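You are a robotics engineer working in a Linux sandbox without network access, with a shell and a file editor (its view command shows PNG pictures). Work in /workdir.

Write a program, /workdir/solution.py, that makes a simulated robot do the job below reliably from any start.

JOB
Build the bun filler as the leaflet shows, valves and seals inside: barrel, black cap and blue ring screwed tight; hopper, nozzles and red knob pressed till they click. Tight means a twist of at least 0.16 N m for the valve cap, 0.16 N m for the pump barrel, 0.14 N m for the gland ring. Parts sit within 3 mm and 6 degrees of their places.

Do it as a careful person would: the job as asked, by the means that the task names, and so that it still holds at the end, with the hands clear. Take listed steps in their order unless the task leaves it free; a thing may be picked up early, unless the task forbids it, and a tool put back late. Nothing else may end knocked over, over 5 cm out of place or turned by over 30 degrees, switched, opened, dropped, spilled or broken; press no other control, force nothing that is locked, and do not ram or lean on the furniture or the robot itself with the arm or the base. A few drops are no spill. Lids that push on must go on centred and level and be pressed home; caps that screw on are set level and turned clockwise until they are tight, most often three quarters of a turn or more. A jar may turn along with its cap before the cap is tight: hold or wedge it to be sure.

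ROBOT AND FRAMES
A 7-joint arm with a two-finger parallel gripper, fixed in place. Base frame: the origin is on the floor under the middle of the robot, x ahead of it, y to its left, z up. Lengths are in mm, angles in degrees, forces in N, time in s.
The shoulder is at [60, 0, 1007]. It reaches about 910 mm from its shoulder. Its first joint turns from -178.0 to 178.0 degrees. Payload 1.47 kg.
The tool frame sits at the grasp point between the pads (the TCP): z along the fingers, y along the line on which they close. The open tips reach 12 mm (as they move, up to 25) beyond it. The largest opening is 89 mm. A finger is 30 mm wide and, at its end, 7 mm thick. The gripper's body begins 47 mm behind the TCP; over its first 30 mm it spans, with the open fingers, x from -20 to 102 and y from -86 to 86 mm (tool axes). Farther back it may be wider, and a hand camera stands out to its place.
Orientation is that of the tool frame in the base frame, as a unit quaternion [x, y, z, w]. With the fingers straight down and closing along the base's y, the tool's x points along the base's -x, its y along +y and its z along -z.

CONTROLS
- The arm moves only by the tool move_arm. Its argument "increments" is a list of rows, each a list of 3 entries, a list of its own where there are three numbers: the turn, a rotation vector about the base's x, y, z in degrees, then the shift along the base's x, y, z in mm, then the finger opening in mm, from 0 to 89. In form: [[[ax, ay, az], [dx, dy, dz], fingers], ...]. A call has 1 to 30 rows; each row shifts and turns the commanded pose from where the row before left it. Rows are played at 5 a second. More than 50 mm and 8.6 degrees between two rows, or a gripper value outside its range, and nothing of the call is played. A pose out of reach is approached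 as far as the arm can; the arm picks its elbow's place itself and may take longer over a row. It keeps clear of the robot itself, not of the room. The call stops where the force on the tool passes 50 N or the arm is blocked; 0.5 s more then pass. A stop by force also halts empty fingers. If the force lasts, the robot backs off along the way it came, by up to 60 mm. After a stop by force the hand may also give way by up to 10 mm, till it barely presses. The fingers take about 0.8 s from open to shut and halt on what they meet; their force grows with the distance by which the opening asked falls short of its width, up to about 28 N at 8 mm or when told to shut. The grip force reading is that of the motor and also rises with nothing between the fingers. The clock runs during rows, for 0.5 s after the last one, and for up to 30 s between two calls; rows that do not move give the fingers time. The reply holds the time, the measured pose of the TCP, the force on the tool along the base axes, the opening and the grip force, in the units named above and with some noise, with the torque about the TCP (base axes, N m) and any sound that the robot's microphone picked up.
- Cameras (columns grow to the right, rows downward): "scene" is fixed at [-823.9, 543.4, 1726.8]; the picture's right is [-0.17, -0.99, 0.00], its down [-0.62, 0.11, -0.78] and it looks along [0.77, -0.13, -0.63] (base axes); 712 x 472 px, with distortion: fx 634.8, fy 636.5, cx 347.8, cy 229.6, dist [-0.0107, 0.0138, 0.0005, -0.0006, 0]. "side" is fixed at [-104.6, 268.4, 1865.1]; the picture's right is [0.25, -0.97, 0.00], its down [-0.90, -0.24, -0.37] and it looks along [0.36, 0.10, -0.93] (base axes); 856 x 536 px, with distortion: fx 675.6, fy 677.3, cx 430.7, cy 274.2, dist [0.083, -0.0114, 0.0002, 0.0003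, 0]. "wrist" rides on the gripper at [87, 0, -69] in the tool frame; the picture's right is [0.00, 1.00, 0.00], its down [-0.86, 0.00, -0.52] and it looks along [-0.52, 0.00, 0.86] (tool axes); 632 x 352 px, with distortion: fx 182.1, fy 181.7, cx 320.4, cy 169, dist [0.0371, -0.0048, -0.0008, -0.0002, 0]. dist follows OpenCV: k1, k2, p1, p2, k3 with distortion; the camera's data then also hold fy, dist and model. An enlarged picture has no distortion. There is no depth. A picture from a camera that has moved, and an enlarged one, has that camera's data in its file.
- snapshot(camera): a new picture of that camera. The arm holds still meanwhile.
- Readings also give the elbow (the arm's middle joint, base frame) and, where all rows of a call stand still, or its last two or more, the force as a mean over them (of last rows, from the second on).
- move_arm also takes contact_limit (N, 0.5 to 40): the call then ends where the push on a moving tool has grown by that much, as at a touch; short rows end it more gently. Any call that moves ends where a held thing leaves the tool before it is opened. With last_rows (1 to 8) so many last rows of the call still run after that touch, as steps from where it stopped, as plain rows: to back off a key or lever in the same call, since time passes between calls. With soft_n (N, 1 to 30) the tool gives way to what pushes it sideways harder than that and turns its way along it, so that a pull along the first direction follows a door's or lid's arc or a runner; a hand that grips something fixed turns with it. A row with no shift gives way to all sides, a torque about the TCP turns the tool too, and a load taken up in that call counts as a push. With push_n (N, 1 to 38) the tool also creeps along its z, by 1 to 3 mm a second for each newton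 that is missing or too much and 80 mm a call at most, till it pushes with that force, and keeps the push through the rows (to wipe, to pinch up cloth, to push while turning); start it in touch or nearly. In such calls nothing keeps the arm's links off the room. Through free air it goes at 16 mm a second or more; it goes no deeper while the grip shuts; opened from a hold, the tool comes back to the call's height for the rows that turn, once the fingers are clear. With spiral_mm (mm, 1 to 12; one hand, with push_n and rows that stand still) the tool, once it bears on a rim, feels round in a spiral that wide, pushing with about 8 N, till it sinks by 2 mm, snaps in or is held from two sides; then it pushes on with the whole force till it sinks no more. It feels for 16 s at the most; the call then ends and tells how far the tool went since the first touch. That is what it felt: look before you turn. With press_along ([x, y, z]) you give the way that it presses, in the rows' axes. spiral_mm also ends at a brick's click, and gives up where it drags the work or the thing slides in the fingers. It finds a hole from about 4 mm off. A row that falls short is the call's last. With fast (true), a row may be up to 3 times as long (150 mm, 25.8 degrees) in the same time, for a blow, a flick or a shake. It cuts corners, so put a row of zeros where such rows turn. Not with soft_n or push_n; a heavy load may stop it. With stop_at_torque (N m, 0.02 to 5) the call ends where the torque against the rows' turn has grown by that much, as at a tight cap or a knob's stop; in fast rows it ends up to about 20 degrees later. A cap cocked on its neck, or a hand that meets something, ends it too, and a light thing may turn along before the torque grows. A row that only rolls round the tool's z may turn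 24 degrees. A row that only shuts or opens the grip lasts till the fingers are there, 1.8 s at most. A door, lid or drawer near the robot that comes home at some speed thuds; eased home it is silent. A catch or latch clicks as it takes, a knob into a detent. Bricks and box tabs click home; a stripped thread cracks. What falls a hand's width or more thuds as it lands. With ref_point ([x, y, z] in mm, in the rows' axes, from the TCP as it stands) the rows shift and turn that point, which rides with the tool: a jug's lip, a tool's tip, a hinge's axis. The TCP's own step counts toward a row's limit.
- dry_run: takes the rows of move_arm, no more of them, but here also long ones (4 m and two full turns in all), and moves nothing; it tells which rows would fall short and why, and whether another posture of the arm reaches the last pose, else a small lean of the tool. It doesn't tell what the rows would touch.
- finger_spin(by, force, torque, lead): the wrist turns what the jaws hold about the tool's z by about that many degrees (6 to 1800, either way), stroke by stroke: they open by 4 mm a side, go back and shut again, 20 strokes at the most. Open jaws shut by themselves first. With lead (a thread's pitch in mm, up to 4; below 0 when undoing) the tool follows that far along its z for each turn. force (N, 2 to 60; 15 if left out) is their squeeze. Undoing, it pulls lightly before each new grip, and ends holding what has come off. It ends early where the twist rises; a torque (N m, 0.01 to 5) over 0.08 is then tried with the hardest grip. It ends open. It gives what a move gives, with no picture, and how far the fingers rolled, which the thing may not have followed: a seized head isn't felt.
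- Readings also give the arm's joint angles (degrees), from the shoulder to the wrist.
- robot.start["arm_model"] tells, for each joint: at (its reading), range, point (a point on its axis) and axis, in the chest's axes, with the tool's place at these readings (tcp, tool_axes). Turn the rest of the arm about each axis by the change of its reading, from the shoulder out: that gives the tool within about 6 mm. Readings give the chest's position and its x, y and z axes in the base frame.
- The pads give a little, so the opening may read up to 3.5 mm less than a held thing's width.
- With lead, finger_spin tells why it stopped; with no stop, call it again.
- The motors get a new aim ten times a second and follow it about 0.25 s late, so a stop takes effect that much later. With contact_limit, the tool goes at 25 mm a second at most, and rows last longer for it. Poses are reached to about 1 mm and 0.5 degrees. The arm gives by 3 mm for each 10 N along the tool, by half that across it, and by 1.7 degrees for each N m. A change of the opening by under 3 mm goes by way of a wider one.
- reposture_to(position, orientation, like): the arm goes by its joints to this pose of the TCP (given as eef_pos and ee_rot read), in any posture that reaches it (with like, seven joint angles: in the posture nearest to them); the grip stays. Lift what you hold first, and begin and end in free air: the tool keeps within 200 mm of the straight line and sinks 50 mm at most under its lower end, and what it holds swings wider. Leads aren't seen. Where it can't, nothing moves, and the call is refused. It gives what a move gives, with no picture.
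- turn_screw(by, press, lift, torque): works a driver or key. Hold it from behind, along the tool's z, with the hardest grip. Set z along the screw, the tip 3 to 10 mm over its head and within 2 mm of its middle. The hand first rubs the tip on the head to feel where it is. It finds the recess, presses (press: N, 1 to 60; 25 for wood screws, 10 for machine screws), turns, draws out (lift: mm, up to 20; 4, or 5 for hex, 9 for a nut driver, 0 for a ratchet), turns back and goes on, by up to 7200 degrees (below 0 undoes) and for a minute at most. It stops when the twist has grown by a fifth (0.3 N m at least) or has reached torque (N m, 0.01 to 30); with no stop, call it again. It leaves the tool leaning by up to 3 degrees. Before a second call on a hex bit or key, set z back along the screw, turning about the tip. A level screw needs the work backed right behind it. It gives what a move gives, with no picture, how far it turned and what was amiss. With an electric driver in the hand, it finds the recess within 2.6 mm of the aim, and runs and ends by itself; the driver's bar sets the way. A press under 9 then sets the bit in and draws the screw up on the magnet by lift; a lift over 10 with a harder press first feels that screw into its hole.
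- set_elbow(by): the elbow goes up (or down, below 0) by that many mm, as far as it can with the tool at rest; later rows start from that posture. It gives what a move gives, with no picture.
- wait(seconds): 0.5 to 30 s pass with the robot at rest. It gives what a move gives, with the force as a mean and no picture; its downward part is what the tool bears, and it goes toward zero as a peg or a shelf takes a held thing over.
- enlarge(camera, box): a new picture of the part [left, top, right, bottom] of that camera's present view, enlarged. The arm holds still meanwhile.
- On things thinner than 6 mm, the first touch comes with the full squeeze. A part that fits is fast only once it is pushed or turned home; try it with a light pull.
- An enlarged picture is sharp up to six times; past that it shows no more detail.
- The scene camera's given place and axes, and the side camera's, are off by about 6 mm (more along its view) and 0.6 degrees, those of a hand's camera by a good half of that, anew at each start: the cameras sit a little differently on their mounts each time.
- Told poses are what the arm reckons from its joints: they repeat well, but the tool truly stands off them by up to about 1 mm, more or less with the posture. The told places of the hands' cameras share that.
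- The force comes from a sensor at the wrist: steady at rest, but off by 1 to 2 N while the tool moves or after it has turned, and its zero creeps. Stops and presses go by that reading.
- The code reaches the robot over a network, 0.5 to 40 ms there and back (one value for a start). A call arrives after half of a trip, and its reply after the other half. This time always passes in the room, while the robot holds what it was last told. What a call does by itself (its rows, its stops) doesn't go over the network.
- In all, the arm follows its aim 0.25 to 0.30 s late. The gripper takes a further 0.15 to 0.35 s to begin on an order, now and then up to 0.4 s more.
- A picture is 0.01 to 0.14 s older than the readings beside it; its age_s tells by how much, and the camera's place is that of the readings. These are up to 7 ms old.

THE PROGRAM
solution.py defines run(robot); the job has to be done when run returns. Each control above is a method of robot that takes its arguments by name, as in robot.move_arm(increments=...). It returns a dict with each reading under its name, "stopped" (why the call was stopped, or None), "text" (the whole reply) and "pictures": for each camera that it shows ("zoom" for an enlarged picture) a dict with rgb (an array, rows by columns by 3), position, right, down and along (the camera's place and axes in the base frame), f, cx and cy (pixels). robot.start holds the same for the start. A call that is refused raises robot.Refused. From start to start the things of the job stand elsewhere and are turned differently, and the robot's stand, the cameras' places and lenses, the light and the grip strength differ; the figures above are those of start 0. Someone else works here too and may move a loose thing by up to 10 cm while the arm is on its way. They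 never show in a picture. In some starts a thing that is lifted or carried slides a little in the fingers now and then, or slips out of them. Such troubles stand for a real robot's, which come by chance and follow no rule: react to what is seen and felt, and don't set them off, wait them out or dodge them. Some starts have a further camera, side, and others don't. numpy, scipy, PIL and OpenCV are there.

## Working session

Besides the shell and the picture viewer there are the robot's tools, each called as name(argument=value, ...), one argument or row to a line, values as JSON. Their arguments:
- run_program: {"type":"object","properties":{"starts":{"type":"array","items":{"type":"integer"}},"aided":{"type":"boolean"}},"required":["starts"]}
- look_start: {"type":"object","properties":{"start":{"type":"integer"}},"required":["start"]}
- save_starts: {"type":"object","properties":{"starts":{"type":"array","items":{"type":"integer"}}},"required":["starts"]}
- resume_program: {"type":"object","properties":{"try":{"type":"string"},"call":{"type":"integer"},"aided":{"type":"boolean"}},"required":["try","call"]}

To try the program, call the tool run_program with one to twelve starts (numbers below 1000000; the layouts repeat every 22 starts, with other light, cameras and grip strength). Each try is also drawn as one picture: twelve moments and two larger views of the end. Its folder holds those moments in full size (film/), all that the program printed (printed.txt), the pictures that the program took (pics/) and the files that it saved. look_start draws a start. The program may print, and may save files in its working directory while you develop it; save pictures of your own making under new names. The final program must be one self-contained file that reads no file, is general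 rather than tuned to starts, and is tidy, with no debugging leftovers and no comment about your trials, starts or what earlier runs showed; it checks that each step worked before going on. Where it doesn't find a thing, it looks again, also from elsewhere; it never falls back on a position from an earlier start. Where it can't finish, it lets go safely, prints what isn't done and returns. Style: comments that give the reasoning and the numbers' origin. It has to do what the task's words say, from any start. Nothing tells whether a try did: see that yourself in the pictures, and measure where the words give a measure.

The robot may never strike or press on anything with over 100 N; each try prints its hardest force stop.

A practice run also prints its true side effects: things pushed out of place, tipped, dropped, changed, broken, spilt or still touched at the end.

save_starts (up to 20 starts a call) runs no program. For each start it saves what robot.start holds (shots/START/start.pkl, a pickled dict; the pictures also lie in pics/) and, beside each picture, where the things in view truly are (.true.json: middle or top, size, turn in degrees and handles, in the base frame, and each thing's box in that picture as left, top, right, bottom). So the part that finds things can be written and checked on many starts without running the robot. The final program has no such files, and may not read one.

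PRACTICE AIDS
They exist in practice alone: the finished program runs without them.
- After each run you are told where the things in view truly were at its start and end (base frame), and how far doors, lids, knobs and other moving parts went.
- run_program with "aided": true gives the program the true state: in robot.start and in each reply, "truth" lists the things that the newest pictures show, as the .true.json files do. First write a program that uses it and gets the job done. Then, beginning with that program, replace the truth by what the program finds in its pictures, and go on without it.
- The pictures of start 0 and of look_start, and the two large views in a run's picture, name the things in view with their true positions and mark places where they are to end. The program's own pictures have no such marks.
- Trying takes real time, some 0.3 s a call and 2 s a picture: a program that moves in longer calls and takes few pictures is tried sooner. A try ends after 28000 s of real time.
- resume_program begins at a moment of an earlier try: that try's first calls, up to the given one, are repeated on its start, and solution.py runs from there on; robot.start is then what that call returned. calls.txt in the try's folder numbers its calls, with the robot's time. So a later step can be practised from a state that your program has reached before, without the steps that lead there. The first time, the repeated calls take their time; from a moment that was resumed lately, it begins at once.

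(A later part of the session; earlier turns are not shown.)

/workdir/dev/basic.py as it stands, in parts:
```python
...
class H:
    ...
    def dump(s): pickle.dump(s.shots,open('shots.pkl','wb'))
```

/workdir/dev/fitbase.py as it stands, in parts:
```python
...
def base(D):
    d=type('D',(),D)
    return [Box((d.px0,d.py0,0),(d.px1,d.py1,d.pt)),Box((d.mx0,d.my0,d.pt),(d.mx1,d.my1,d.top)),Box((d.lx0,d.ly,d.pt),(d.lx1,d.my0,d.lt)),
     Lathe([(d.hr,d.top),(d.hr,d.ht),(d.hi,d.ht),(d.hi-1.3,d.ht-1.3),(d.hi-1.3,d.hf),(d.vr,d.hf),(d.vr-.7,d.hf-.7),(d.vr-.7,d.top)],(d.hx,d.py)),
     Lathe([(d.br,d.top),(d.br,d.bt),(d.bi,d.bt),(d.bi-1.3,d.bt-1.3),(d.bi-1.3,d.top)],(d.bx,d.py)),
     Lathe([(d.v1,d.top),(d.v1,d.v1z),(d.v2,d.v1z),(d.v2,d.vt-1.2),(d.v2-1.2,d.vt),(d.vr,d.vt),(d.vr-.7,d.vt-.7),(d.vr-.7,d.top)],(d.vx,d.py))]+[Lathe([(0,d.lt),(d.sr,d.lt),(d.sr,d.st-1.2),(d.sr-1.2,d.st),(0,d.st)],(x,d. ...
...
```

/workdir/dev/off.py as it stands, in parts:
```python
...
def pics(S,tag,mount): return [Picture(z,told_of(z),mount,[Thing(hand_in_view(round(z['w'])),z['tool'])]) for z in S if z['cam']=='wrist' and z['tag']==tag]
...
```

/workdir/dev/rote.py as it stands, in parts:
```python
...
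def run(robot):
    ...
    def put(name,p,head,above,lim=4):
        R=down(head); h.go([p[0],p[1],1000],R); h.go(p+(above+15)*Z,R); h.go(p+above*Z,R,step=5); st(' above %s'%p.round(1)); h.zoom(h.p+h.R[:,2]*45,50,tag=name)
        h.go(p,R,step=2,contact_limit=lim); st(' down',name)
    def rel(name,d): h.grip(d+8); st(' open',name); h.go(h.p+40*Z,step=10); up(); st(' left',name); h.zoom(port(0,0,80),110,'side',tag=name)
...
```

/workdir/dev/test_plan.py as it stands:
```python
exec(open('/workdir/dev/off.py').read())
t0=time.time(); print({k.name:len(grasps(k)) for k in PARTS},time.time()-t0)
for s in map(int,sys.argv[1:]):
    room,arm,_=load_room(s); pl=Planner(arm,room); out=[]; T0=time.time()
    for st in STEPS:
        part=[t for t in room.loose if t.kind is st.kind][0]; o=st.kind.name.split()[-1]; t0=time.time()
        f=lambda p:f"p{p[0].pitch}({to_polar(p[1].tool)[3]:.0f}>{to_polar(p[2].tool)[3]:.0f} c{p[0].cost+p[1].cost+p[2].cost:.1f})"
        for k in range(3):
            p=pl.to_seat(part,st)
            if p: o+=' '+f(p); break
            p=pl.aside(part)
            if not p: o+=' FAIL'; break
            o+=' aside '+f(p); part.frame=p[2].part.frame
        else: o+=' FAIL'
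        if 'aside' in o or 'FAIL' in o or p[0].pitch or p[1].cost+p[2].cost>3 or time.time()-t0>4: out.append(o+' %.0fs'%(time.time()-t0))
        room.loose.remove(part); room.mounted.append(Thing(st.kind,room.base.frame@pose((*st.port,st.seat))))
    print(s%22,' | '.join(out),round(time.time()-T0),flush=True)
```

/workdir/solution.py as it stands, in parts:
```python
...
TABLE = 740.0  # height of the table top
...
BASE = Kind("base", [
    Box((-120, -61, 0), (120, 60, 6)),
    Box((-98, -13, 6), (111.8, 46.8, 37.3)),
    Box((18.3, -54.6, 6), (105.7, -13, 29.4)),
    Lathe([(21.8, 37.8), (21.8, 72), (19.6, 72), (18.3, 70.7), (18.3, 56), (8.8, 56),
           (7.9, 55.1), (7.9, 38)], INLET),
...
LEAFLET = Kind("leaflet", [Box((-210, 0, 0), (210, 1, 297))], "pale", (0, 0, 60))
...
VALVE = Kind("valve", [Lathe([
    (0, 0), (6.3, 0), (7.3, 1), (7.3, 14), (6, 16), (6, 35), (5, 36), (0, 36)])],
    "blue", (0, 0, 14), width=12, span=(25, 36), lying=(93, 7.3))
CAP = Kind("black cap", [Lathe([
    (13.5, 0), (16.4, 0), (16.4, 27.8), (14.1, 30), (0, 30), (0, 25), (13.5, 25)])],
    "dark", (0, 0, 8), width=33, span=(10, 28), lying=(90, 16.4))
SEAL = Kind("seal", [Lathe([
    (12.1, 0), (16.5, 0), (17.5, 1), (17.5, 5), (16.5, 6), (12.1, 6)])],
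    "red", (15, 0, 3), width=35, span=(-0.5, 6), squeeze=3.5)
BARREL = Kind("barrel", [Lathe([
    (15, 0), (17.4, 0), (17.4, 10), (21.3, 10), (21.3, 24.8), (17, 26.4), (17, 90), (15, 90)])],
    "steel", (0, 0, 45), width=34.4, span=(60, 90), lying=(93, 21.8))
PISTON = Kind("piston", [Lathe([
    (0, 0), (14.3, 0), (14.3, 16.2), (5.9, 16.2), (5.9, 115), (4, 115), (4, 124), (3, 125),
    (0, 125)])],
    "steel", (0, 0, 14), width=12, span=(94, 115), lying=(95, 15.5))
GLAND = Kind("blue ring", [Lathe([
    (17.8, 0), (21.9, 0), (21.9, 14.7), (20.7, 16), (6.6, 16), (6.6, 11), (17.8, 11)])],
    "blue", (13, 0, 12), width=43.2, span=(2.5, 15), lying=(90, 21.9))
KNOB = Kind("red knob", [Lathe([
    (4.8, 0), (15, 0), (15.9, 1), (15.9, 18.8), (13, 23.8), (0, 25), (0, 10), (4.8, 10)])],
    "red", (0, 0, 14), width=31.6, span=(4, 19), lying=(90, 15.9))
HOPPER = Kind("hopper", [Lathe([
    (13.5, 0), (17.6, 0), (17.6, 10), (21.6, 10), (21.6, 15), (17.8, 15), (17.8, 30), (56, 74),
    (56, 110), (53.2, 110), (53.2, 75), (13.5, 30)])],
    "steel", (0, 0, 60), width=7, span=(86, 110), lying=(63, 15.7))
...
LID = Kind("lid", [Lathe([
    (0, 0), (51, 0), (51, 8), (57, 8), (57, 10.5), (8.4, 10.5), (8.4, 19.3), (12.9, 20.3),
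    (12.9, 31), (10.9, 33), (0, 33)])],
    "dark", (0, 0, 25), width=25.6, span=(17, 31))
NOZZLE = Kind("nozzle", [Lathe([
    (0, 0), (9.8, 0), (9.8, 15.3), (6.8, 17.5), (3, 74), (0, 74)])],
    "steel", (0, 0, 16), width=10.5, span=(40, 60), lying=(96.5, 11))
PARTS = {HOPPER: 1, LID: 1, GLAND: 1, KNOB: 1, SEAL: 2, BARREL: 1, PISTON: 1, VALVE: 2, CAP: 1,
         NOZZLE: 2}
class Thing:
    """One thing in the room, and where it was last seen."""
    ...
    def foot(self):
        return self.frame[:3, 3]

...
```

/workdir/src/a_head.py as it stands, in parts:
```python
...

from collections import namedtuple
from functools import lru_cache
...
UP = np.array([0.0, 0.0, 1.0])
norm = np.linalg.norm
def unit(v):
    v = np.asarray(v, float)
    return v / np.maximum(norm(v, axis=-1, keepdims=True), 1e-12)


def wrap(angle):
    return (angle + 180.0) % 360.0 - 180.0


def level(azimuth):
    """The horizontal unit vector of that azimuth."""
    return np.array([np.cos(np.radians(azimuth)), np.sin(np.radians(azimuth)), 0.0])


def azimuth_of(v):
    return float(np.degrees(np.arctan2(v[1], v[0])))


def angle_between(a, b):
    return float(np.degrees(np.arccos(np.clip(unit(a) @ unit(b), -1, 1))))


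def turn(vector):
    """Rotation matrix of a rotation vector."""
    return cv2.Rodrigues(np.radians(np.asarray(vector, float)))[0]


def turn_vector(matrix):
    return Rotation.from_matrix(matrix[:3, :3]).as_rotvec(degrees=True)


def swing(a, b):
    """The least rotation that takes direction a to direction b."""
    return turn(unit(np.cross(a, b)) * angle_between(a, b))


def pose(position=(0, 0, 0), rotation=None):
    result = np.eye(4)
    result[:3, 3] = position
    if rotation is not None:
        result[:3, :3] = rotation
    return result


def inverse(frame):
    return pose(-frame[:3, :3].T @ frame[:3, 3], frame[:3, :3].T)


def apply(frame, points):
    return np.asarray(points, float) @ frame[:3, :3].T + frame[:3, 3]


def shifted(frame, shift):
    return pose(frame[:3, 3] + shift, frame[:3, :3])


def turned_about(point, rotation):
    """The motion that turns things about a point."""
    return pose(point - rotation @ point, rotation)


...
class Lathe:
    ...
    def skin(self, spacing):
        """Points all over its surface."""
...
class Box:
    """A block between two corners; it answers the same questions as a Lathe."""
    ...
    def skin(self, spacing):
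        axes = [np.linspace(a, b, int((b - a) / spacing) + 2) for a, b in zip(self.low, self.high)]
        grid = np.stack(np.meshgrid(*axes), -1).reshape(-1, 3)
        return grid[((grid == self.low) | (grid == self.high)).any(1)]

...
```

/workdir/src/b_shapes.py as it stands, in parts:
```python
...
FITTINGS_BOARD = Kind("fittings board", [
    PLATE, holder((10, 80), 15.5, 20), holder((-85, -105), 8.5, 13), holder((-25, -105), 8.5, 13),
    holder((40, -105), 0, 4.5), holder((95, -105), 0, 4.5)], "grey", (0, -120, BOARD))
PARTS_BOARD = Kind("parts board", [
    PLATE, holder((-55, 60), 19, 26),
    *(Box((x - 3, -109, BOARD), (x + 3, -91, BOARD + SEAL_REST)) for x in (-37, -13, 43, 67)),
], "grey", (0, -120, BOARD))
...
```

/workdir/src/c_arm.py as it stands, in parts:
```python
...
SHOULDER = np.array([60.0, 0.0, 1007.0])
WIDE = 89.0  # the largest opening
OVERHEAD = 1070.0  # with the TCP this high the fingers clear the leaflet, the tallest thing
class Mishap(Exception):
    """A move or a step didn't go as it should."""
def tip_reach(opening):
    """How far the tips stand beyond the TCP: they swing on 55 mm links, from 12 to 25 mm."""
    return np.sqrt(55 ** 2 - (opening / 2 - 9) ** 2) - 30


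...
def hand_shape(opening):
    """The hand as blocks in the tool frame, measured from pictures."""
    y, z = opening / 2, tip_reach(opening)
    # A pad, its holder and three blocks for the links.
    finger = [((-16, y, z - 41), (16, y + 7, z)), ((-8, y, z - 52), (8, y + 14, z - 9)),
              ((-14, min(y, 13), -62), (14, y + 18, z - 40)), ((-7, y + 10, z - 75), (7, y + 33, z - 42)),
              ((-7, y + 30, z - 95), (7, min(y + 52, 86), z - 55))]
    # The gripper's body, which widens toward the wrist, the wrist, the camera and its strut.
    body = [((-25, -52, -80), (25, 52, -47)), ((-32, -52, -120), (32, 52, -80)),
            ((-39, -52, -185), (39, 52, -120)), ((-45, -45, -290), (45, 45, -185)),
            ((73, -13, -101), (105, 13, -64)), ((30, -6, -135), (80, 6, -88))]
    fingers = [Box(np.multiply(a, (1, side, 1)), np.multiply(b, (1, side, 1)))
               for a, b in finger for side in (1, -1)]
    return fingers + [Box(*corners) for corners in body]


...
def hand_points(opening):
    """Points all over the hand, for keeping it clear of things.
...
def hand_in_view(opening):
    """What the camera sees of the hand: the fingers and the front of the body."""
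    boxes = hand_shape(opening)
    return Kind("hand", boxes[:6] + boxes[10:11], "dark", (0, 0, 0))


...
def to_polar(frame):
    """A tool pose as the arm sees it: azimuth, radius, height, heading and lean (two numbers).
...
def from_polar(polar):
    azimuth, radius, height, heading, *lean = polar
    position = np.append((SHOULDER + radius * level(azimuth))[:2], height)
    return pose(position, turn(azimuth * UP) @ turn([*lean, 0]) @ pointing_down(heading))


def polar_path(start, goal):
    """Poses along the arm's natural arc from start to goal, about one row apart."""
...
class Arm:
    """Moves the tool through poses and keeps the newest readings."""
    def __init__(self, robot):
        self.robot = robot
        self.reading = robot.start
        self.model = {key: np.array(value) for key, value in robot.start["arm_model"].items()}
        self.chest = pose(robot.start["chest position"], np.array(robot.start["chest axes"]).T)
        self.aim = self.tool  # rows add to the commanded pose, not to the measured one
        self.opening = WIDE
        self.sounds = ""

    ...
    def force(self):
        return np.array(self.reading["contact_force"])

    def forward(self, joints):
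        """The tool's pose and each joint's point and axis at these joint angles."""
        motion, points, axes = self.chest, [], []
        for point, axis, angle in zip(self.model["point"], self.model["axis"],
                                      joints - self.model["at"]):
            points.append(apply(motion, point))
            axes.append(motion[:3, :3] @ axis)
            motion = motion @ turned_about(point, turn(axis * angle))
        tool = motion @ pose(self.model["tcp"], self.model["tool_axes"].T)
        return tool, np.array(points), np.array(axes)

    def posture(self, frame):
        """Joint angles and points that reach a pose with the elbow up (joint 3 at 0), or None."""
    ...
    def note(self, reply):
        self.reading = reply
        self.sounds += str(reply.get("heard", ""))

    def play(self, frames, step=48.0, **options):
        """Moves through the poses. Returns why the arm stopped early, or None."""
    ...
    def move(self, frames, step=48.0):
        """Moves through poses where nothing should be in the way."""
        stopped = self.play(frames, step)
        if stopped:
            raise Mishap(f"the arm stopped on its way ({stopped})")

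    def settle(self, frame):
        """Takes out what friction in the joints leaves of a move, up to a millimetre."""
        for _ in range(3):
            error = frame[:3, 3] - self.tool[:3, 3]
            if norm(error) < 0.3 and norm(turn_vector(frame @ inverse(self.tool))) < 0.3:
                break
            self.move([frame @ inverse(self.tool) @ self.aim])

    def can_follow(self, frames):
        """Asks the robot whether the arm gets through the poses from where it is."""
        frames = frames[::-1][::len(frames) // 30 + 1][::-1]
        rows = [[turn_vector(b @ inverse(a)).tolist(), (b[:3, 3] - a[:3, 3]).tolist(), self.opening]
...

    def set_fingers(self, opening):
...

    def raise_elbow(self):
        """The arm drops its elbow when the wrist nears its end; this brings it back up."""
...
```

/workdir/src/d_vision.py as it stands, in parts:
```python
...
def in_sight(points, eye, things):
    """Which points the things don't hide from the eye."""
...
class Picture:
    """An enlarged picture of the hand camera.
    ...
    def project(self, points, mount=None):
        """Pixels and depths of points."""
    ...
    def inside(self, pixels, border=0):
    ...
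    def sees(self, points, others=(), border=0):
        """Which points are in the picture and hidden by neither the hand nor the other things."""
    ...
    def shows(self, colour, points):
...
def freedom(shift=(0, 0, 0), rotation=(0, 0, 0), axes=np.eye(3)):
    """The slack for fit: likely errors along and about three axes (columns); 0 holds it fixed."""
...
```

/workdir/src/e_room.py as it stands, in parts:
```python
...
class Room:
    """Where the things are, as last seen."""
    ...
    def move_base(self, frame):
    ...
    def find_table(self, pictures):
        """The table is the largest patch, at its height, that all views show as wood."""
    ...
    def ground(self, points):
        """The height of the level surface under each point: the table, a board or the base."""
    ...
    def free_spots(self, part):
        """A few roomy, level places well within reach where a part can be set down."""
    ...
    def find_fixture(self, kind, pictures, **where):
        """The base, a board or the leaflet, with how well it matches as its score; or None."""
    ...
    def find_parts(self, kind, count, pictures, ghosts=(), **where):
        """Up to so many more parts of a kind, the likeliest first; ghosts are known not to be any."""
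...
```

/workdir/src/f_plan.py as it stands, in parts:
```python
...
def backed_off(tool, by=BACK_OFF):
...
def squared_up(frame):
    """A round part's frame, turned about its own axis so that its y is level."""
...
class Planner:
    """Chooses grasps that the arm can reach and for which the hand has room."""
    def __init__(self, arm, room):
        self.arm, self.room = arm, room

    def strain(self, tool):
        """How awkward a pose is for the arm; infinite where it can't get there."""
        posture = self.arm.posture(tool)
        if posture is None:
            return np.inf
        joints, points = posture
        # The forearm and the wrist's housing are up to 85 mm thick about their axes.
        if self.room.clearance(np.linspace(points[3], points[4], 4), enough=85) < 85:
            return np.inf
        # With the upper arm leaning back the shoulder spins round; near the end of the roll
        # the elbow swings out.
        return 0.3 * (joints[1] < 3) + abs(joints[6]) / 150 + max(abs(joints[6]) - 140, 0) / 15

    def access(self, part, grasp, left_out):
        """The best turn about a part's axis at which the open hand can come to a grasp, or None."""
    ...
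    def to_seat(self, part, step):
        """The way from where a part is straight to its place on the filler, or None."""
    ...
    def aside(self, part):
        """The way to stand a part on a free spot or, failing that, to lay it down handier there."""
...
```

```bash
cd /workdir && cat > src/h_handler.py <<'EOF'


# ----------------------------------------------------------------------------------------
# Getting about, looking, and handling parts.
# ----------------------------------------------------------------------------------------

CRUISE = TABLE + 150  # hand and load travel above the tallest loose part, wherever it is moved
SEEN = 0.4  # from close by, a thing that is there shows at least this share of its edges


class Handler:
    """Finds things with the hand camera, and takes, carries and sets down parts."""

    def __init__(self, robot):
        self.robot, self.arm, self.room = robot, Arm(robot), Room()
        self.planner = Planner(self.arm, self.room)
        self.lens = robot.start["pictures"]["wrist"]
        # The camera's told place and the TCP's differ by a fixed shift; all here goes by the TCP's.
        self.offset = self.lens["position"] - (self.arm.tool @ CAMERA)[:3, 3]
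        self.mount = np.zeros(7)
        self.surveys = 0
        self.held = self.grasp = self.in_hand = None  # the part, its grasp, its pose in the tool

    # Travelling

    def outline(self, tool):
        """Points all over the hand and its load with the tool at a pose."""
        points = hand_points(round(self.arm.width))
        if self.held:
            points = np.vstack([points, apply(self.in_hand, self.held.kind.skin[::3])])
        return apply(tool, points)

    def clearance(self, tool, enough=30):
        return self.room.clearance(self.outline(tool), [self.held], enough)

    def raised(self, tool, height):
        """The pose over this one with hand and load that high, drawn in as reach demands."""
        lift = max(height - self.outline(tool)[:, 2].min(), 0) * UP
        frames = [shifted(tool, lift - pull * level(to_polar(tool)[0]))
                  for pull in (0, 10, 25, 50, -25, 80, -50, 120, -100)]
        return next((frame for frame in frames if self.arm.posture(frame)), frames[0])

    def routes(self, goal):
        """Ways from here, over all things, to a pose above the goal; the lowest come first."""
        start = self.arm.aim
        for strict, detour in product((True, False), (False, True)):
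            for height in np.arange(CRUISE, OVERHEAD, 30):
                first, last = self.raised(start, height), self.raised(goal, height)
                # The detour has the fingers straight down at half reach, where the arm is at ease.
                azimuth, _, z, heading, *_ = (to_polar(first) + to_polar(last)) / 2
                middle = from_polar([azimuth, 540, z, heading, 0, 0]) if detour else first
                route = [first] + polar_path(first, middle) * detour + polar_path(middle, last)
                legs = polar_path(start, first) + polar_path(goal, last)
                if (all(self.clearance(frame, 20) >= 20 for frame in route)
                        and not (strict and any(self.clearance(frame, 1) < 1 for frame in legs))
                        and not (strict and any(self.arm.posture(frame) is None for frame in route))):
                    yield route
                    break

    def travel_over(self, goal):
        for route in self.routes(goal):
            if self.arm.can_follow(route + [goal]):
                self.arm.move(route + route[-1:])
                self.arm.raise_elbow()
                return
        self.planner.refused.append(goal)
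        raise Mishap("the arm has no way to where it should go")

    def come_down(self, goal):
        """Moves in among the things, slowly and ready to stop at a touch."""
        if self.arm.play([goal], step=5, contact_limit=6):
            raise Mishap("the hand met something on its way down")

    def untangle(self):
        """Close to the robot the shoulder or the wrist may turn over; this turns them back."""
        _, _, shoulder, _, forearm, wrist, _ = self.arm.reading["joint angles"]
        if abs(shoulder) > 90 or abs(forearm) > 120 or wrist < 0:
            home = from_polar([to_polar(self.arm.aim)[0], 520, OVERHEAD + 30, 0, 0, 0])
            self.travel_over(home)
            self.arm.reposture(home)

    # Looking

    def photograph(self, box):
        data = self.robot.enlarge(camera="wrist", box=[float(side) for side in box])["pictures"]["zoom"]
        axes = Rotation.from_matrix(np.stack([data["right"], data["down"], data["along"]], 1))
        told = pose(data["position"] - self.offset, axes.as_matrix())
        screens = [Thing(hand_in_view(round(self.arm.width)), told @ inverse(CAMERA))]
        if self.held:
            screens.append(Thing(self.held.kind, screens[0].frame @ self.in_hand))
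        return Picture(data, told, self.mount, screens)

    def zoom(self, points, margin=12):
        """A picture just large enough for the points and a margin; six times is the sharpest."""
        q = apply(inverse(self.arm.tool @ CAMERA), points)
        scale = self.lens["f"] / np.maximum(q[:, 2:], 20)
        low, high = ((q[:, :2] - margin) * scale).min(0), ((q[:, :2] + margin) * scale).max(0)
        size = np.array(self.lens["rgb"].shape[1::-1])
        half = size / 2 * np.clip(((high - low) / size).max(), 1 / 6, 1)
        centre = np.clip((low + high) / 2 + [self.lens["cx"], self.lens["cy"]], half, size - half)
        return self.photograph([*(centre - half), *(centre + half)])

    def viewpoint(self, target, sideways, lean, heading=0):
        """A free tool pose that has the target in the upper part of the view, or None."""
        axes = from_polar([azimuth_of(target - SHOULDER), 0, 0, heading, 0, -lean])
        for distance in (270, 310, 360):
            tool = shifted(axes, target - apply(axes @ CAMERA, distance * unit([sideways, -0.35, 1])))
            if self.outline(tool)[:, 2].min() >= CRUISE and self.arm.posture(tool) and self.clearance(tool) >= 30:
                return tool
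        return None

    def look_at(self, thing, margins=(12,)):
        """Pictures of a thing from the two places that show most of it from well apart."""
        points = apply(thing.frame, thing.kind.skin[::len(thing.kind.skin) // 150 + 1])
        views = []
        for sideways, lean in product((-0.45, 0, 0.45), (0, 14, -14, 28, -28, 42)):
            tool = self.viewpoint(thing.middle, sideways, lean)
            if tool is not None:
                eye = (tool @ CAMERA)[:3, 3]
                share = in_sight(points, eye, self.room.others(thing, self.held)).mean() + 0.01
                views.append((share / (1 + self.planner.strain(tool) + abs(lean) / 150), tool, eye - thing.middle))
        if not views:
            raise Mishap(f"the camera can't get a view of the {thing.kind.name}")
        pair = max(product(views, views), key=lambda two: two[0][0] * two[1][0]
                   * (1 + min(angle_between(two[0][2], two[1][2]), 40)))
        pictures = []
        for _, tool, _ in sorted(pair, key=lambda view: norm(view[1] - self.arm.aim)):
            self.travel_over(tool)
            pictures += [self.zoom(points, margin) for margin in margins]
        return pictures

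    def survey(self, azimuth):
        """Pictures of the whole table along three arcs; each further survey looks from between them."""
        size = np.array(self.lens["rgb"].shape[1::-1])
        shift = wrap(self.surveys * 137) / 180
        self.surveys += 1
        pictures = []
        # Radius, lean, half the arc and number of pictures: they overlap by half and cover the
        # arm's reach. The box is the part of the view above the fingers, enlarged twice.
        for radius, lean, arc, count in ((460, -12, 50, 5), (560, 8, -63, 8), (620, 30, 56, 8)):
            for angle in azimuth + 10 * shift + np.linspace(-arc, arc, count):
                self.travel_over(from_polar([angle, radius, OVERHEAD, 0, 0, -lean - 8 * shift]))
                pictures.append(self.photograph([*size * (0.27, 0.06), *size * (0.745, 0.535)]))
        return pictures

    def table_azimuth(self):
        """Where, within reach, the scene camera sees wood at the table's height."""
        scene = self.robot.start["pictures"]["scene"]
        told = pose(scene["position"], np.stack([scene["right"], scene["down"], scene["along"]], 1))
        picture = Picture(scene, told, np.zeros(7), [])
        ways = np.array([radius * level(azimuth) for radius in range(500, 800, 50) for azimuth in range(-120, 121, 2)])
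        points = ways + [*SHOULDER[:2], TABLE]
        wood = picture.inside(picture.project(points)[0]) & picture.shows("wood", points)
        return azimuth_of(ways[wood].sum(0))

    def get_to_know_room(self):
        """Finds the base, calibrates the camera on it, and finds everything else."""
        room = self.room
        self.arm.move([shifted(self.arm.aim, max(OVERHEAD - self.arm.aim[2, 3], 0) * UP)])
        for turned in (0, 40, -40):
            pictures = self.survey(self.table_azimuth() + turned)
            room.find_table(pictures)
            room.base = room.find_fixture(BASE, pictures)
            if room.base:
                break
        else:
            raise Mishap("the base is nowhere to be seen")
        self.calibrate(pictures)
        for kind in (LEAFLET, FITTINGS_BOARD, PARTS_BOARD):
            room.furniture += filter(None, [room.find_fixture(kind, pictures)])
        # Only views with the wrist rolled tell a shift of the camera from one of the base.
        rolled = []
        for heading, sideways in ((-125, 0), (-60, 0.4), (60, -0.4), (125, 0)):
            views = (self.viewpoint(room.base.middle, sideways, lean, heading) for lean in (0, 14, 28, 42))
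            for tool in islice((tool for tool in views if tool is not None), 1):
                self.travel_over(tool)
                rolled.append(self.zoom(apply(room.base.frame, BASE.skin), 0))
        self.calibrate(pictures + rolled)
        for thing in room.furniture:
            thing.frame = fit(thing, pictures, freedom((3, 3, 0), (0, 0, 1))).frame
        for kind, count in PARTS.items():
            room.loose += room.find_parts(kind, count, pictures)

    def calibrate(self, pictures):
        """Fits the camera's mount, which is said to be off by some 4 mm and 0.4 degrees."""
        self.room.base = fit(self.room.base, pictures, freedom((5, 5, 0.7), (0, 0, 2)), blur=8,
                             mount_slack=np.array([4, 4, 6, 0.4, 0.4, 0.4, 0.3]))

    def find_base_again(self):
        room = self.room
        pictures = self.look_at(room.base, margins=(110,))
        found = room.find_fixture(BASE, pictures, centre=room.base.middle, radius=160)
        found = found or room.find_fixture(BASE, self.survey(azimuth_of(room.base.middle - SHOULDER)))
        if not found:
            raise Mishap("the base is nowhere to be seen")
        room.move_base(found.frame)

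    def inspect(self, part, frames=()):
        """Looks closely at a part, where it was or in the given other poses. Whether it is there."""
        pictures = self.look_at(part, margins=(12, 150))
        close, wide = pictures[::2], pictures[1::2]
        others = self.room.others(part)
        over = turned_about(part.kind.middle, turn([0, 180, 0]))
        fits = [fit(Thing(part.kind, frame), close, freedom((3, 3, 3), (8, 8, 0), frame[:3, :3]), others)
                for frame in [part.frame] + (list(frames) or [squared_up(part.frame) @ over])]
        # The pose that it was taken to have gives way only to a clearly better one.
        seen = max(fits, key=lambda thing: thing.score + 0.03 * (thing is fits[0]))
        if seen.score < SEEN:
            return False
        if part.kind is SEAL and seen.axis[2] < 0:  # it is the same either way up
            seen.frame = seen.frame @ over
        part.frame, part.score = seen.frame, seen.score
        self.check_neighbours(part, wide)
        return True

    def check_neighbours(self, part, pictures):
        """Finds anew those loose parts round this one that someone has moved."""
        room = self.room
        for thing in [thing for thing in room.loose if thing is not part]:
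            others = room.others(thing)
            points = apply(thing.frame, thing.kind.skin[::7])
            clear = [picture for picture in pictures if picture.sees(points, others).mean() > 0.8]
            if clear and fit(thing, clear, freedom((2, 2, 1)), others, blur=2).score < 0.35:
                room.loose.remove(thing)
                found = room.find_parts(thing.kind, 1, pictures, centre=thing.middle, radius=150)
                # If it isn't found now, it is looked for when its turn comes.
                room.loose += [found[0] if found and found[0].score > CONVINCING else thing]

    def find(self, kind, frames=lambda part: ()):
        """A loose part of a kind, just seen from close by. frames: what else its pose may be."""
        room, ghosts, missed = self.room, [], 0
        for _ in range(6):
            part = next((thing for thing in room.loose if thing.kind is kind), None)
            if part is None:
                pictures = self.survey(azimuth_of(room.base.middle - SHOULDER))
                room.loose[:0] = room.find_parts(kind, 1, pictures, ghosts)
            elif self.inspect(part, frames(part)):
                return part
            else:
                print(f"The {kind.name} isn't where it was; looking for it.")
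                room.loose.remove(part)
                ghosts += [part] * bool(missed)
                missed += 1
                if missed == 1:
                    pictures = self.look_at(part, margins=(170,))
                    room.loose[:0] = room.find_parts(kind, 1, pictures, centre=part.middle, radius=250)
        raise Mishap(f"no {kind.name} is to be seen")

    # Handling

    def take(self, part, grasp, access):
        """Grips a part, after a last look from just above it."""
        arm, tool = self.arm, access.tool
        arm.opening = access.opening
        self.travel_over(backed_off(tool))
        self.come_down(backed_off(tool))
        seen = fit(part, [self.zoom(apply(part.frame, part.kind.skin))], freedom((1.5, 1.5, 0.3)),
                   self.room.things, blur=2)
        if seen.score < SEEN - 0.1:
            raise Mishap(f"the {part.kind.name} has been moved")
        tool, part.frame = shifted(tool, seen.foot - part.foot), seen.frame
        self.come_down(backed_off(tool, 2))
        arm.settle(backed_off(tool, 2))
        arm.move([backed_off(arm.aim, -2)])
        arm.set_fingers(grasp.width - part.kind.squeeze)
        if not max(grasp.width - 4.5, arm.opening + 1) < arm.width < grasp.width + 3:
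            raise Mishap(f"the fingers closed to {arm.width} mm, not on the {part.kind.name}")
        # The pads square the part up and centre it between them.
        self.in_hand = inverse(arm.tool) @ part.frame
        pinched = np.array([0, 0, tip_reach(grasp.width) - 5])
        squared = swing(self.in_hand[:3, 2], self.in_hand[:3, 2] * [1, 0, 1])
        self.in_hand = turned_about(pinched, squared) @ self.in_hand
        self.in_hand[1, 3] = inverse(grasp.frame)[1, 3]
        self.held, self.grasp = part, grasp
        self.room.loose.sort(key=lambda thing: thing is not part)

    def has_hold(self):
        return bool(self.held) and self.arm.width > max(self.grasp.width - 6, self.arm.opening + 0.7)

    def lift(self):
        """Lifts the held part off; the limit is the hopper's weight and the sensor's error, twice."""
        stopped = self.arm.play([shifted(self.arm.aim, 25 * UP)], step=5, contact_limit=10)
        if stopped or not self.has_hold():
            raise Mishap(f"the {self.held.kind.name} didn't come along ({stopped})")

    def check_hold(self, also=np.zeros((0, 3))):
        """Sees how the part sits in the fingers. Returns the picture, which also shows the points."""
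        kind = self.held.kind
        if not self.has_hold():
            raise Mishap(f"the {kind.name} slipped out")
        picture = self.zoom(np.vstack([apply(self.arm.tool @ self.in_hand, kind.skin), also]), 8)
        hand, load = picture.screens
        picture.screens = [hand]
        # Between flat pads a part can slide two ways and swivel; the hopper also sags.
        sag = 3 if abs(self.in_hand[1, 3]) > 20 else 0.5
        slack = freedom((1.5, sag / 2, 1.5), (sag, 3, sag), hand.frame[:3, :3])
        seen = fit(load, [picture], slack, blur=2)
        if seen.score < SEEN:
            pinched = apply(hand.frame, [0, 0, tip_reach(self.grasp.width) - 5])
            slips = [shifted(turned_about(pinched, turn(angle * hand.frame[:3, 1])) @ load.frame, -drop * UP)
                     for drop, angle in product((0, 5, 10), (0, 12, -12, 25, -25))]
            seen = max([seen] + [fit(Thing(kind, frame), [picture], 2 * slack) for frame in slips],
                       key=lambda thing: thing.score + 0.05 * (thing is seen))
        self.in_hand = inverse(hand.frame) @ seen.frame
        picture.screens = [hand, seen]
        return picture

    def tool_for(self, tool, frame):
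        """The pose nearest to this one that gives the held part the foot and the axis of a frame."""
        part = tool @ self.in_hand
        tool = turned_about(part[:3, 3], swing(part[:3, 2], frame[:3, 2])) @ tool
        return shifted(tool, frame[:3, 3] - part[:3, 3])

    def lower(self, goal, limit, stride, unloaded=None):
        """Lowers the tool to a pose, stride by stride, until it bears limit newtons or a part snaps.

        The arm gives sideways under a load, so each stride also steers back over the goal.
        Returns how far short of the goal it ended.
        """
        arm = self.arm
        unloaded = arm.force[2] if unloaded is None else unloaded
        for _ in range(int((arm.tool[2, 3] - goal[2, 3] + limit / 2) / stride) + 3):
            way, push = goal[:3, 3] - arm.tool[:3, 3], arm.force[2] - unloaded
            if way[2] > -0.3 or push > limit or arm.clicked:
                break
            lead = (arm.aim - goal)[:2, 3] + 0.7 * way[:2]
            lead *= min(1, (1.5 + 0.2 * abs(push)) / max(norm(lead), 1e-6))
            aim = shifted(goal, [*lead, (arm.aim - goal)[2, 3] + max(way[2], -stride)])
            # A short stride can't press hard: the arm gives 3 mm for 10 N.
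            if arm.play([aim], step=2, **({"contact_limit": limit} if stride > 2 else {})):
                break
        if not self.has_hold():
            raise Mishap(f"the {self.held.kind.name} slipped out")
        return arm.tool[2, 3] - goal[2, 3]

    def let_go(self, opening):
        """Opens the fingers and draws them back."""
        if self.held:
            self.held.frame = self.arm.tool @ self.in_hand
        self.held = None
        self.arm.set_fingers(opening)
        self.arm.move([backed_off(self.arm.aim)], step=8)

    def set_down(self, access):
        """Sets the held part down on a free spot, by feel."""
        self.travel_over(shifted(access.tool, 25 * UP))
        self.come_down(shifted(access.tool, 25 * UP))
        self.check_hold()
        tool = self.tool_for(access.tool, access.part.frame)
        if self.room.clearance(apply(tool, hand_points(access.opening)), [self.held]) < 2 or not self.arm.posture(tool):
            tool = access.tool  # it has swivelled too far to be put right; it is taken anew afterwards
        gap = apply(tool @ self.in_hand, self.held.kind.skin)[:, 2].min() - self.room.ground(access.part.middle[None])[0]
        self.come_down(shifted(tool, (3 - gap) * UP))
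        self.lower(shifted(tool, (-3 - gap) * UP), 2.5, 1)
        self.let_go(access.opening)
EOF
cat > src/i_build.py <<'EOF'


# ----------------------------------------------------------------------------------------
# The job.
# ----------------------------------------------------------------------------------------

TIGHT = 0.24  # N m: half as much again as the most that is asked, for the sensor's error
HARDEST_PRESS = 24.0  # the catches take under 15 N; at about 30 N a part slides in the fingers


class Builder(Handler):
    """Does the leaflet's steps."""

    def place(self, step, height):
        """Where the step's part belongs with its foot at a height.

        At first it has to meet the top of what it goes onto, which may lean a little.
        """
        frame = self.room.base.frame @ pose((*step.port, height))
        onto = self.receiver(step)
        if onto.kind is not BASE and height > step.entry - 25:
            frame[:2, 3] = apply(onto.frame, onto.kind.height * UP)[:2]
        return frame

    def receiver(self, step):
        return next(thing for thing in [self.room.base] + self.room.mounted if thing.kind is step.onto)

    def misfit(self, part, step):
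        """How far a part's foot is beside and above its seat, and how far it tilts."""
        offset = apply(inverse(self.room.base.frame), part.foot) - [*step.port, step.seat]
        return norm(offset[:2]), offset[2], angle_between(part.axis, UP)

    def hover(self, step):
        """Brings the held part over its port, following the base if that has been moved."""
        room = self.room
        for _ in range(3):
            put = self.planner.access(Thing(step.kind, self.place(step, step.rest)), self.grasp, [self.held])
            if not put:
                break
            over = shifted(put.tool, (step.entry + 25 - step.rest) * UP)
            self.travel_over(over)
            seen = fit(room.base, [self.zoom(apply(room.base.frame, BASE.skin), 0)],
                       freedom((2, 2, 0.2), (0, 0, 1)), room.others(self.held))
            if seen.score > SEEN - 0.1:
                room.move_base(seen.frame)
                return put
            print("The base isn't where it was; looking for it.")
            self.find_base_again()
        raise Mishap(f"the {step.name} can't be brought over its place")

    def line_up(self, step, put):
        """Holds the part just over its port, by a picture that shows both."""
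        room, onto = self.room, self.receiver(step)
        self.check_hold()
        self.come_down(self.tool_for(put.tool, self.place(step, step.entry + 12)))
        picture = self.check_hold(apply(self.place(step, step.entry), Box((-25, -25, -20), (25, 25, 0)).skin(50)))
        if onto is room.base:
            room.move_base(fit(onto, [picture], freedom((0.7, 0.7, 0.3)), room.others(self.held), blur=1.5).frame)
        else:
            onto.frame = fit(onto, [picture], freedom((1, 1, 0.2)), room.others(self.held), blur=1.5).frame
        tool = self.tool_for(put.tool, self.place(step, step.entry + 4))
        self.come_down(tool)
        self.arm.settle(tool)

    def insert(self, step):
        """Lowers the held part into or onto its port, as far as it goes freely."""
        put = self.hover(step)
        for feel_round in (False, True):
            self.line_up(step, put)
            unloaded = self.arm.force[2]
            for height in sorted({max(step.entry - 24, step.rest), step.rest}, reverse=True):
                goal = self.tool_for(put.tool, self.place(step, height))
                short = self.lower(goal, 4, 8, unloaded)
                if short > 2.5 and feel_round and step.kind is not SEAL:  # a seal is held too lightly
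                    self.arm.play([self.arm.aim] * 5, push_n=8, spiral_mm=4)
                    short = self.lower(goal, 4, 8)
                if short > 2.5:
                    break
            else:
                return put, unloaded
            print(f"The {step.name} stopped {short:.0f} mm short.")
            self.arm.move([self.tool_for(self.arm.aim, self.place(step, step.entry + 12))], step=5)
        raise Mishap(f"the {step.name} doesn't go in")

    def press(self, step, unloaded):
        """Presses the held part home. Whether it clicked or, unheard, holds against a light pull."""
        arm = self.arm
        self.lower(self.tool_for(arm.tool, self.place(step, step.seat - 5)), HARDEST_PRESS, 1.2, unloaded)
        self.ease(unloaded)
        if arm.clicked:
            return True
        rest = arm.aim
        arm.move([shifted(rest, 2 * UP)], step=1)
        pull = unloaded - arm.force[2]
        arm.move([rest], step=1)
        return pull > 4

    def ease(self, unloaded):
        """Takes the push off, so that the hand doesn't spring when it opens."""
        if self.arm.force[2] - unloaded > 3:
            self.arm.move([pose(self.arm.tool[:3, 3], self.arm.aim[:3, :3])], step=1.5)

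    def screw(self, step):
        """Turns the held part clockwise until it is tight. Whether it got so."""
        arm, part = self.arm, self.held
        part.frame, self.held = self.place(step, step.seat), None
        for _ in range(4):  # the threads are a little over three turns long
            axis = self.room.base.frame @ pose((*step.port, arm.tool[2, 3] - self.room.base.foot[2]))
            square = pose(axis[:3, 3], swing(arm.tool[:3, 2], -UP) @ arm.tool[:3, :3])
            if norm((square - arm.tool)[:3, 3]) > 0.8 or angle_between(arm.tool[:3, 2], -UP) > 1.5:
                arm.set_fingers(max(arm.opening, self.grasp.width + 8))
                arm.settle(square)
            arm.spin(by=720, force=25, torque=TIGHT, lead=2)
            if arm.reading["stopped"]:
                return "twist" in arm.reading["stopped"]
        return False

    def work_on(self, part, step, on_port):
        """One go at a step: the part is put in and made fast, or first set down more handily."""
        plan = self.planner.to_seat(part, step)
        if not plan:
            plan = self.planner.aside(part)
            if not plan:
                raise Mishap(f"the hand can't get at the {part.kind.name}")
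            self.take(part, *plan[:2])
            self.lift()
            self.set_down(plan[2])
            return False
        self.take(part, *plan[:2])
        self.arm.clicked = False
        if on_port:
            put, unloaded = plan[1], self.arm.force[2]
        else:
            self.lift()
            put, unloaded = self.insert(step)
        if step.fixing == "press":
            fast = self.press(step, unloaded)
        else:
            if step.fixing == "screw":
                self.lower(shifted(self.arm.tool, -3 * UP), 2, 1, unloaded)
            self.ease(unloaded)
            fast = step.fixing == "drop" or self.screw(step)
        self.arm.clicked = False
        self.let_go(put.opening)
        part.frame = self.place(step, step.seat)
        return fast

    def recover(self):
        """After a mishap: sets down what is still held, and gets the open hand out of the way."""
        arm, part = self.arm, self.held
        arm.clicked = False
        if self.has_hold():
            spots = [Thing(part.kind, pose(spot)) for spot in self.room.free_spots(part)]
            for place in spots + [Thing(part.kind, part.frame)]:
                put = self.planner.access(place, self.grasp, [part])
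                if put:
                    self.set_down(put)
                    return
        self.let_go(max(arm.width + 12, arm.opening))
        if part:  # it has fallen, and may still roll
            arm.note(self.robot.wait(seconds=3))
            part.frame = pose([*part.middle[:2], self.room.ground(part.middle[None])[0]])

    def do(self, step):
        """Works on a step until the pictures show its part seated. Whether they do."""
        def heights(part):
            near = self.misfit(part, step)[0] < 20
            return [self.place(step, height) for height in np.linspace(step.seat, step.entry, 4)] * bool(near)

        fast, on_port = step.fixing == "drop", False
        for _ in range(10):
            try:
                if self.held:
                    self.recover()
                self.untangle()
                part = self.find(step.kind, heights)
                beside, above, tilt = self.misfit(part, step)
                if fast and np.hypot(beside, above) < 2.5 and tilt < 5:
                    self.room.loose.remove(part)
                    self.room.mounted.append(part)
                    return True
                # A part that sits on its port but isn't home gets one more go from there.
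                on_port = not on_port and step.fixing != "drop" and beside < 2.5 and tilt < 5
                fast = self.work_on(part, step, on_port) or step.fixing == "drop"
            except (Mishap, self.robot.Refused) as trouble:
                print(f"At the {step.name}: {trouble}.")
        return False

    def withdraw(self):
        """Leaves the hand empty, open and well above the table."""
        if self.held:
            self.recover()
        self.travel_over(from_polar([to_polar(self.arm.aim)[0], 500, OVERHEAD, 0, 0, 0]))
        self.arm.set_fingers(WIDE)


def run(robot):
    builder, left = Builder(robot), list(STEPS)
    try:
        builder.get_to_know_room()
        while left and builder.do(left[0]):
            left.pop(0)
    except (Mishap, robot.Refused) as trouble:
        print(f"Giving up: {trouble}.")
    try:
        builder.withdraw()
    except (Mishap, robot.Refused) as trouble:
        print(f"The hand isn't clear: {trouble}.")
    print(f"Not done: {', '.join(step.name for step in left)}." if left else "The bun filler is built.")
EOF
python - <<'EOF'
s=open('/workdir/src/c_arm.py').read()
s=s.replace('self.sounds = ""','self.clicked = False  # whether a catch has been heard')
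s=s.replace('''        self.sounds += str(reply.get("heard", ""))''','''        self.clicked |= bool(re.search("heard:.*(snap|click)", reply["text"]))''')
s+='''
    def reposture(self, frame):
        """Goes to a pose in the plain elbow-up posture."""
        self.note(self.robot.reposture_to(
            position=frame[:3, 3].tolist(), like=self.posture(frame)[0].tolist(),
            orientation=Rotation.from_matrix(frame[:3, :3]).as_quat().tolist()))
        self.aim = self.tool

    def spin(self, **options):
        self.note(self.robot.finger_spin(**options))
        self.aim, self.opening = self.tool, min(self.width, WIDE)
'''
open('/workdir/src/c_arm.py','w').write(s)
s=open('/workdir/src/a_head.py').read().replace("from collections","import re\nfrom collections"); open('/workdir/src/a_head.py','w').write(s)
s=open('/workdir/src/f_plan.py').read()
s=s.replace("        self.arm, self.room = arm, room\n","        self.arm, self.room = arm, room\n        self.refused = []  # poses to which the robot found no way\n")
s=s.replace("        if posture is None:\n","        if posture is None or any(norm((tool - other)[:3, 3]) < 60 and norm(turn_vector(tool @ inverse(other))) < 25\n                                  for other in self.refused):\n")
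open('/workdir/src/f_plan.py','w').write(s)
EOF
cat > dev/trace.py <<'EOF'


# ======================= dev trace (not part of the final file) =======================
import time as _time, pickle as _pickle, traceback as _tb, os as _os, builtins as _bi
cv2.setNumThreads(1)
try:
    import ctypes as _ct, glob as _gl
    for _l in _gl.glob(_os.path.dirname(np.__file__)+'/../*.libs/*openblas*'):
        for _n in ('scipy_openblas_set_num_threads64_','scipy_openblas_set_num_threads','openblas_set_num_threads'):
            try: getattr(_ct.CDLL(_l),_n)(1)
            except Exception: pass
except Exception: pass
_N={'bun filler base':BASE,'poppet valve':VALVE,'sealing ring':SEAL,'pump piston':PISTON,'hopper lid':LID,'filling nozzle':NOZZLE,'valve cap':CAP,'pump barrel':BARREL,'gland ring':GLAND,'plunger knob':KNOB,'custard hopper':HOPPER}
class _G: log=None; b=None; n=0; truth=[]; t=0; npic=0; ctx=[]; out=[]
def _L(*a): _bi.print(f'{_G.n:4d} {_G.t:6.1f}',*a,file=_G.log,flush=True)
def print(*a): _L('PRINT',*a); _G.out.append(' '.join(map(str,a)))
def _r(v,k=1): return np.round(np.asarray(v,float),k).tolist()
class _Spy:
    def __init__(s,r): s.r=r; s.start=r.start; s.Refused=r.Refused
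    def __getattr__(s,name):
        def call(**kw):
            _G.n+=1; rep=getattr(s.r,name)(**kw); _G.t=rep.get('time_s',_G.t)
            if name=='enlarge':
                _G.truth=rep.get('truth',[]); _G.z=rep['pictures']['zoom']
            elif name=='dry_run':
                if 'would fall short' in rep: _L('  DRY',rep['text'][:300].replace('\n',' | '))
            else:
                ex=[l[:110] for l in rep['text'].split('\n') if l.split(':')[0] not in ('time_s','eef_pos','ee_rot','contact_force','ft_torque','gripper_width','gripper_force','joint angles','elbow','chest position','chest axes','mean force',"joints allow a turn about the tool's z of",'stops so far')]
                _L('    .',name[:6],len(kw.get('increments',[])),*[f'{k[:4]}={v}' for k,v in kw.items() if k not in('increments','position','orientation','like')],rep['eef_pos'],'F',rep['contact_force'],'w',rep['gripper_width'],rep['gripper_force'],'q',[int(a) for a in rep['joint angles']],*(['!!']+ex if ex else []))
            return rep
        return call
def _err(t):
    c=[x for x in _G.truth if _N.get(x['name']) is t.kind]
    if not c: return ''
    x=min(c,key=lambda x:norm(t.middle-x['centre'])); return f"ERR {_r(t.middle+_G.b.offset-x['centre'])} true tilt {x['tilt']}"
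_fit0=fit; _FITS=[]
def fit(thing,pictures,*a,**k):
    r=_fit0(thing,pictures,*a,**k); c=_G.ctx[-1] if _G.ctx else ''
    if c not in('find_parts',) and not (c=='check_neighbours' and r.score>.45):
        ids=[p.id for p in pictures]; _FITS.append((c,r.kind.name,thing.frame,r.frame,ids,r.score,[(t.kind.name,t.frame) for t in _G.b.room.things if t is not _G.b.held and norm(t.middle-thing.middle)>1e-6]))
        _L(f'  fit#{len(_FITS)-1}',c,r.kind.name,'pics',ids if len(ids)<5 else len(ids),'score %.2f'%r.score,'moved',_r(r.middle-thing.middle),'foot',_r(r.foot),'tilt %.1f'%angle_between(r.axis,UP),_err(r))
    return r
def _wrap(cls,name,show=None):
    f=getattr(cls,name)
    def g(self,*a,**k):
        _G.ctx.append(name); t0=_time.process_time()
        try: r=f(self,*a,**k)
        finally: _G.ctx.pop()
        if show: _L(' >',name,show(self,r,*a),'cpu %.1f'%(_time.process_time()-t0))
        return r
    setattr(cls,name,g)
def _pl(s,p,*a): return p and f'p{p[0].pitch} g{_r(p[0].frame[:3,3])} c{p[0].cost:.1f} take {_r(to_polar(p[1].tool),0)} o{p[1].opening} c{p[1].cost:.1f} put {_r(to_polar(p[2].tool),0)} o{p[2].opening} c{p[2].cost:.1f}'
_wrap(Planner,'to_seat',_pl); _wrap(Planner,'aside',_pl)
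_wrap(Room,'find_parts',lambda s,r,k,*a:(k.name,[(_r(t.middle,0),round(angle_between(t.axis,UP)),round(float(t.score),2)) for t in r])); _wrap(Room,'find_fixture')
for _n in ('inspect','check_neighbours','calibrate','take','set_down'): _wrap(Handler,_n)
_wrap(Handler,'check_hold',lambda s,r,*a:f'in hand {_r(s.in_hand[:3,3]-inverse(s.grasp.frame)[:3,3])} axis {_r(np.degrees(s.in_hand[:3,2]-inverse(s.grasp.frame)[:3,2]))}')
_wrap(Handler,'lower',lambda s,r,*a:f'short {r:.1f} off {_r((s.arm.tool-a[0])[:2,3])}'); _wrap(Handler,'table_azimuth',lambda s,r:r)
for _n in ('hover','line_up'): _wrap(Builder,_n)
for _n in ('press','screw','recover'): _wrap(Builder,_n,lambda s,r,*a:r)
_photo0=Handler.photograph
def _photo(s,box):
    p=_photo0(s,box); p.id=_G.npic; _G.npic+=1; z=_G.z
    _pickle.dump(dict(png=cv2.imencode('.jpg',z['rgb'],[cv2.IMWRITE_JPEG_QUALITY,96,cv2.IMWRITE_JPEG_SAMPLING_FACTOR,0x111111])[1],f=z['f'],cx=z['cx'],cy=z['cy'],told=p.told,w=s.arm.width,load=s.held and (s.held.kind.name,p.screens[1].frame),truth=_G.truth,ctx=list(_G.ctx)),_G.picf)
    return p
Handler.photograph=_photo
def _state(b): 
    f=lambda L:[(t.kind.name,t.frame) for t in L]
    return dict(table=b.room.table,base=b.room.base.frame,furniture=f(b.room.furniture),loose=f(b.room.loose),mounted=f(b.room.mounted),mount=b.mount.copy(),offset=b.offset,lens=b.lens,aim=b.arm.aim,opening=b.arm.opening,n=_G.n,start={k:v for k,v in b.robot.start.items() if k in('arm_model','chest position','chest axes')})
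_do0=Builder.do; _STATES={}
def _do(s,step):
    _L('==== STEP',STEPS.index(step),step.name); _STATES[STEPS.index(step)]=_state(s); _pickle.dump((_STATES,_FITS),open('states.pkl','wb')); r=_do0(s,step)
    if r: _L('  DONE',step.name,_r(s.misfit(s.room.mounted[-1],step)))
    return r
Builder.do=_do
_init0=Handler.__init__
def _init(s,robot): _G.b=s; _init0(s,robot)
Handler.__init__=_init
_run0=run
RESUME=None; LAST=None
def run(robot):
    _G.log=open('log.txt','w'); _G.picf=open('pics.pkl','wb'); spy=_Spy(robot); t0=_time.time()
    try:
        if RESUME:
            K={k.name:k for k in list(PARTS)+[BASE,LEAFLET,FITTINGS_BOARD,PARTS_BOARD]}; f=lambda L:[Thing(K[n],F) for n,F in L]
            st=_pickle.load(open(f'/workdir/runs/{RESUME[0]}/states.pkl','rb'))[0][RESUME[1]]
            spy.start=dict(robot.wait(seconds=0.5)); spy.start.update(st['start'],pictures={'wrist':st['lens']}); b=Builder(spy); r=b.room; _G.n=st['n']+1
            r.table=st['table']; r.base=Thing(BASE,st['base']); r.furniture=f(st['furniture']); r.loose=f(st['loose']); r.mounted=f(st['mounted']); b.mount[:]=st['mount']; b.offset=st['offset']; b.arm.aim=st['aim']; b.arm.opening=st['opening']; b.surveys=1
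            for step in STEPS[RESUME[1]:LAST]:
                if not b.do(step): break
        else:
            if LAST is not None: del STEPS[LAST:]
            _run0(spy)
    except Exception: _L('CRASH',_tb.format_exc()); _G.out.append('CRASH '+_tb.format_exc()[-300:])
    _pickle.dump((_STATES,_FITS),open('states.pkl','wb')); _G.picf.close()
    _L('END real %.0f cpu %.0f'%(_time.time()-t0,_time.process_time())); _bi.print(len(_G.out),'lines;',' '.join(_G.out[-1:])[-300:])
EOF
cat > build.sh <<'EOF'
#!/bin/bash
# ./build.sh final | ./build.sh [python lines appended after the trace]
cd /workdir
if [ "$1" = final ]; then cat src/*.py > solution.py; else { cat src/*.py dev/trace.py; echo "$1"; } > solution.py; fi
python -m py_compile solution.py && rm -rf __pycache__ && wc -l solution.py
EOF
chmod +x build.sh && ./build.sh "LAST=2" && python -c "import solution"; df -h /workdir | tail -1; du -sh runs
```

```text
1843 solution.py
/dev/vda        252G  2.6G   79G   4% /
1.2G	runs
```

run_program(
  starts=[2],
  aided=true,
)

```text
start 2: the program ran to its end; ended at 239 s after 173 calls; force stops 0; side effects: none; picture: runs/011_start2/film.png
truly, at the start (base frame, mm): bun filler base middle [312.0, 417.0, 776.0], turned 48.0 degrees; poppet valve middle [726.0, 272.0, 766.0], turned 37.0 degrees; sealing ring middle [51.0, 593.0, 758.0], turned -49.0 degrees; poppet valve middle [506.0, 54.0, 758.0], turned 162.0 degrees; sealing ring middle [104.0, 532.0, 758.0], turned -49.0 degrees; pump piston middle [665.0, 274.0, 810.0], turned -42.0 degrees; hopper lid middle [203.0, 580.0, 764.0], turned -162.0 degrees; filling nozzle middle [424.0, 361.0, 777.0], turned -63.0 degrees; filling nozzle middle [542.0, 138.0, 785.0], turned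 -21.0 degrees; valve cap middle [549.0, 198.0, 763.0], turned -119.0 degrees; pump barrel middle [668.0, 114.0, 793.0], turned 174.0 degrees; gland ring middle [575.0, -6.0, 748.0], turned 101.0 degrees; plunger knob middle [521.0, 398.0, 753.0], turned -14.0 degrees; custard hopper middle [215.0, 791.0, 795.0], turned 134.0 degrees; grey fittings board middle [605.0, 220.0, 749.0], turned -42.0 degrees
truly, at the end (base frame, mm): bun filler base middle [312.0, 417.0, 776.0], turned 48.0 degrees; poppet valve middle [357.0, 492.0, 796.0], turned 82.0 degrees; sealing ring middle [51.0, 593.0, 758.0], turned -49.0 degrees; poppet valve middle [255.0, 380.0, 796.0], turned -146.0 degrees; sealing ring middle [104.0, 532.0, 758.0], turned -49.0 degrees; pump piston middle [665.0, 274.0, 810.0], turned -42.0 degrees; hopper lid middle [203.0, 580.0, 764.0], turned -162.0 degrees; filling nozzle middle [424.0, 361.0, 777.0], turned -63.0 degrees; filling nozzle middle [542.0, 138.0, 785.0], turned -21.0 degrees; valve cap middle [549.0, 198.0, 763.0], turned -119.0 degrees; pump barrel middle [668.0, 114.0, 793.0], turned 174.0 degrees; gland ring middle [575.0, -6.0, 748.0], turned 101.0 degrees; plunger knob middle [521.0, 398.0, 753.0], turned -14.0 degrees; custard hopper middle [215.0, 791.0, 795.0], turned 134.0 degrees; bun filler leaflet middle [555.0, 631.0, 873.0], turned -46.0 degrees; grey fittings board middle [605.0, 220.0, 749.0], turned -42.0 degrees
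2 lines; The bun filler is built.
```

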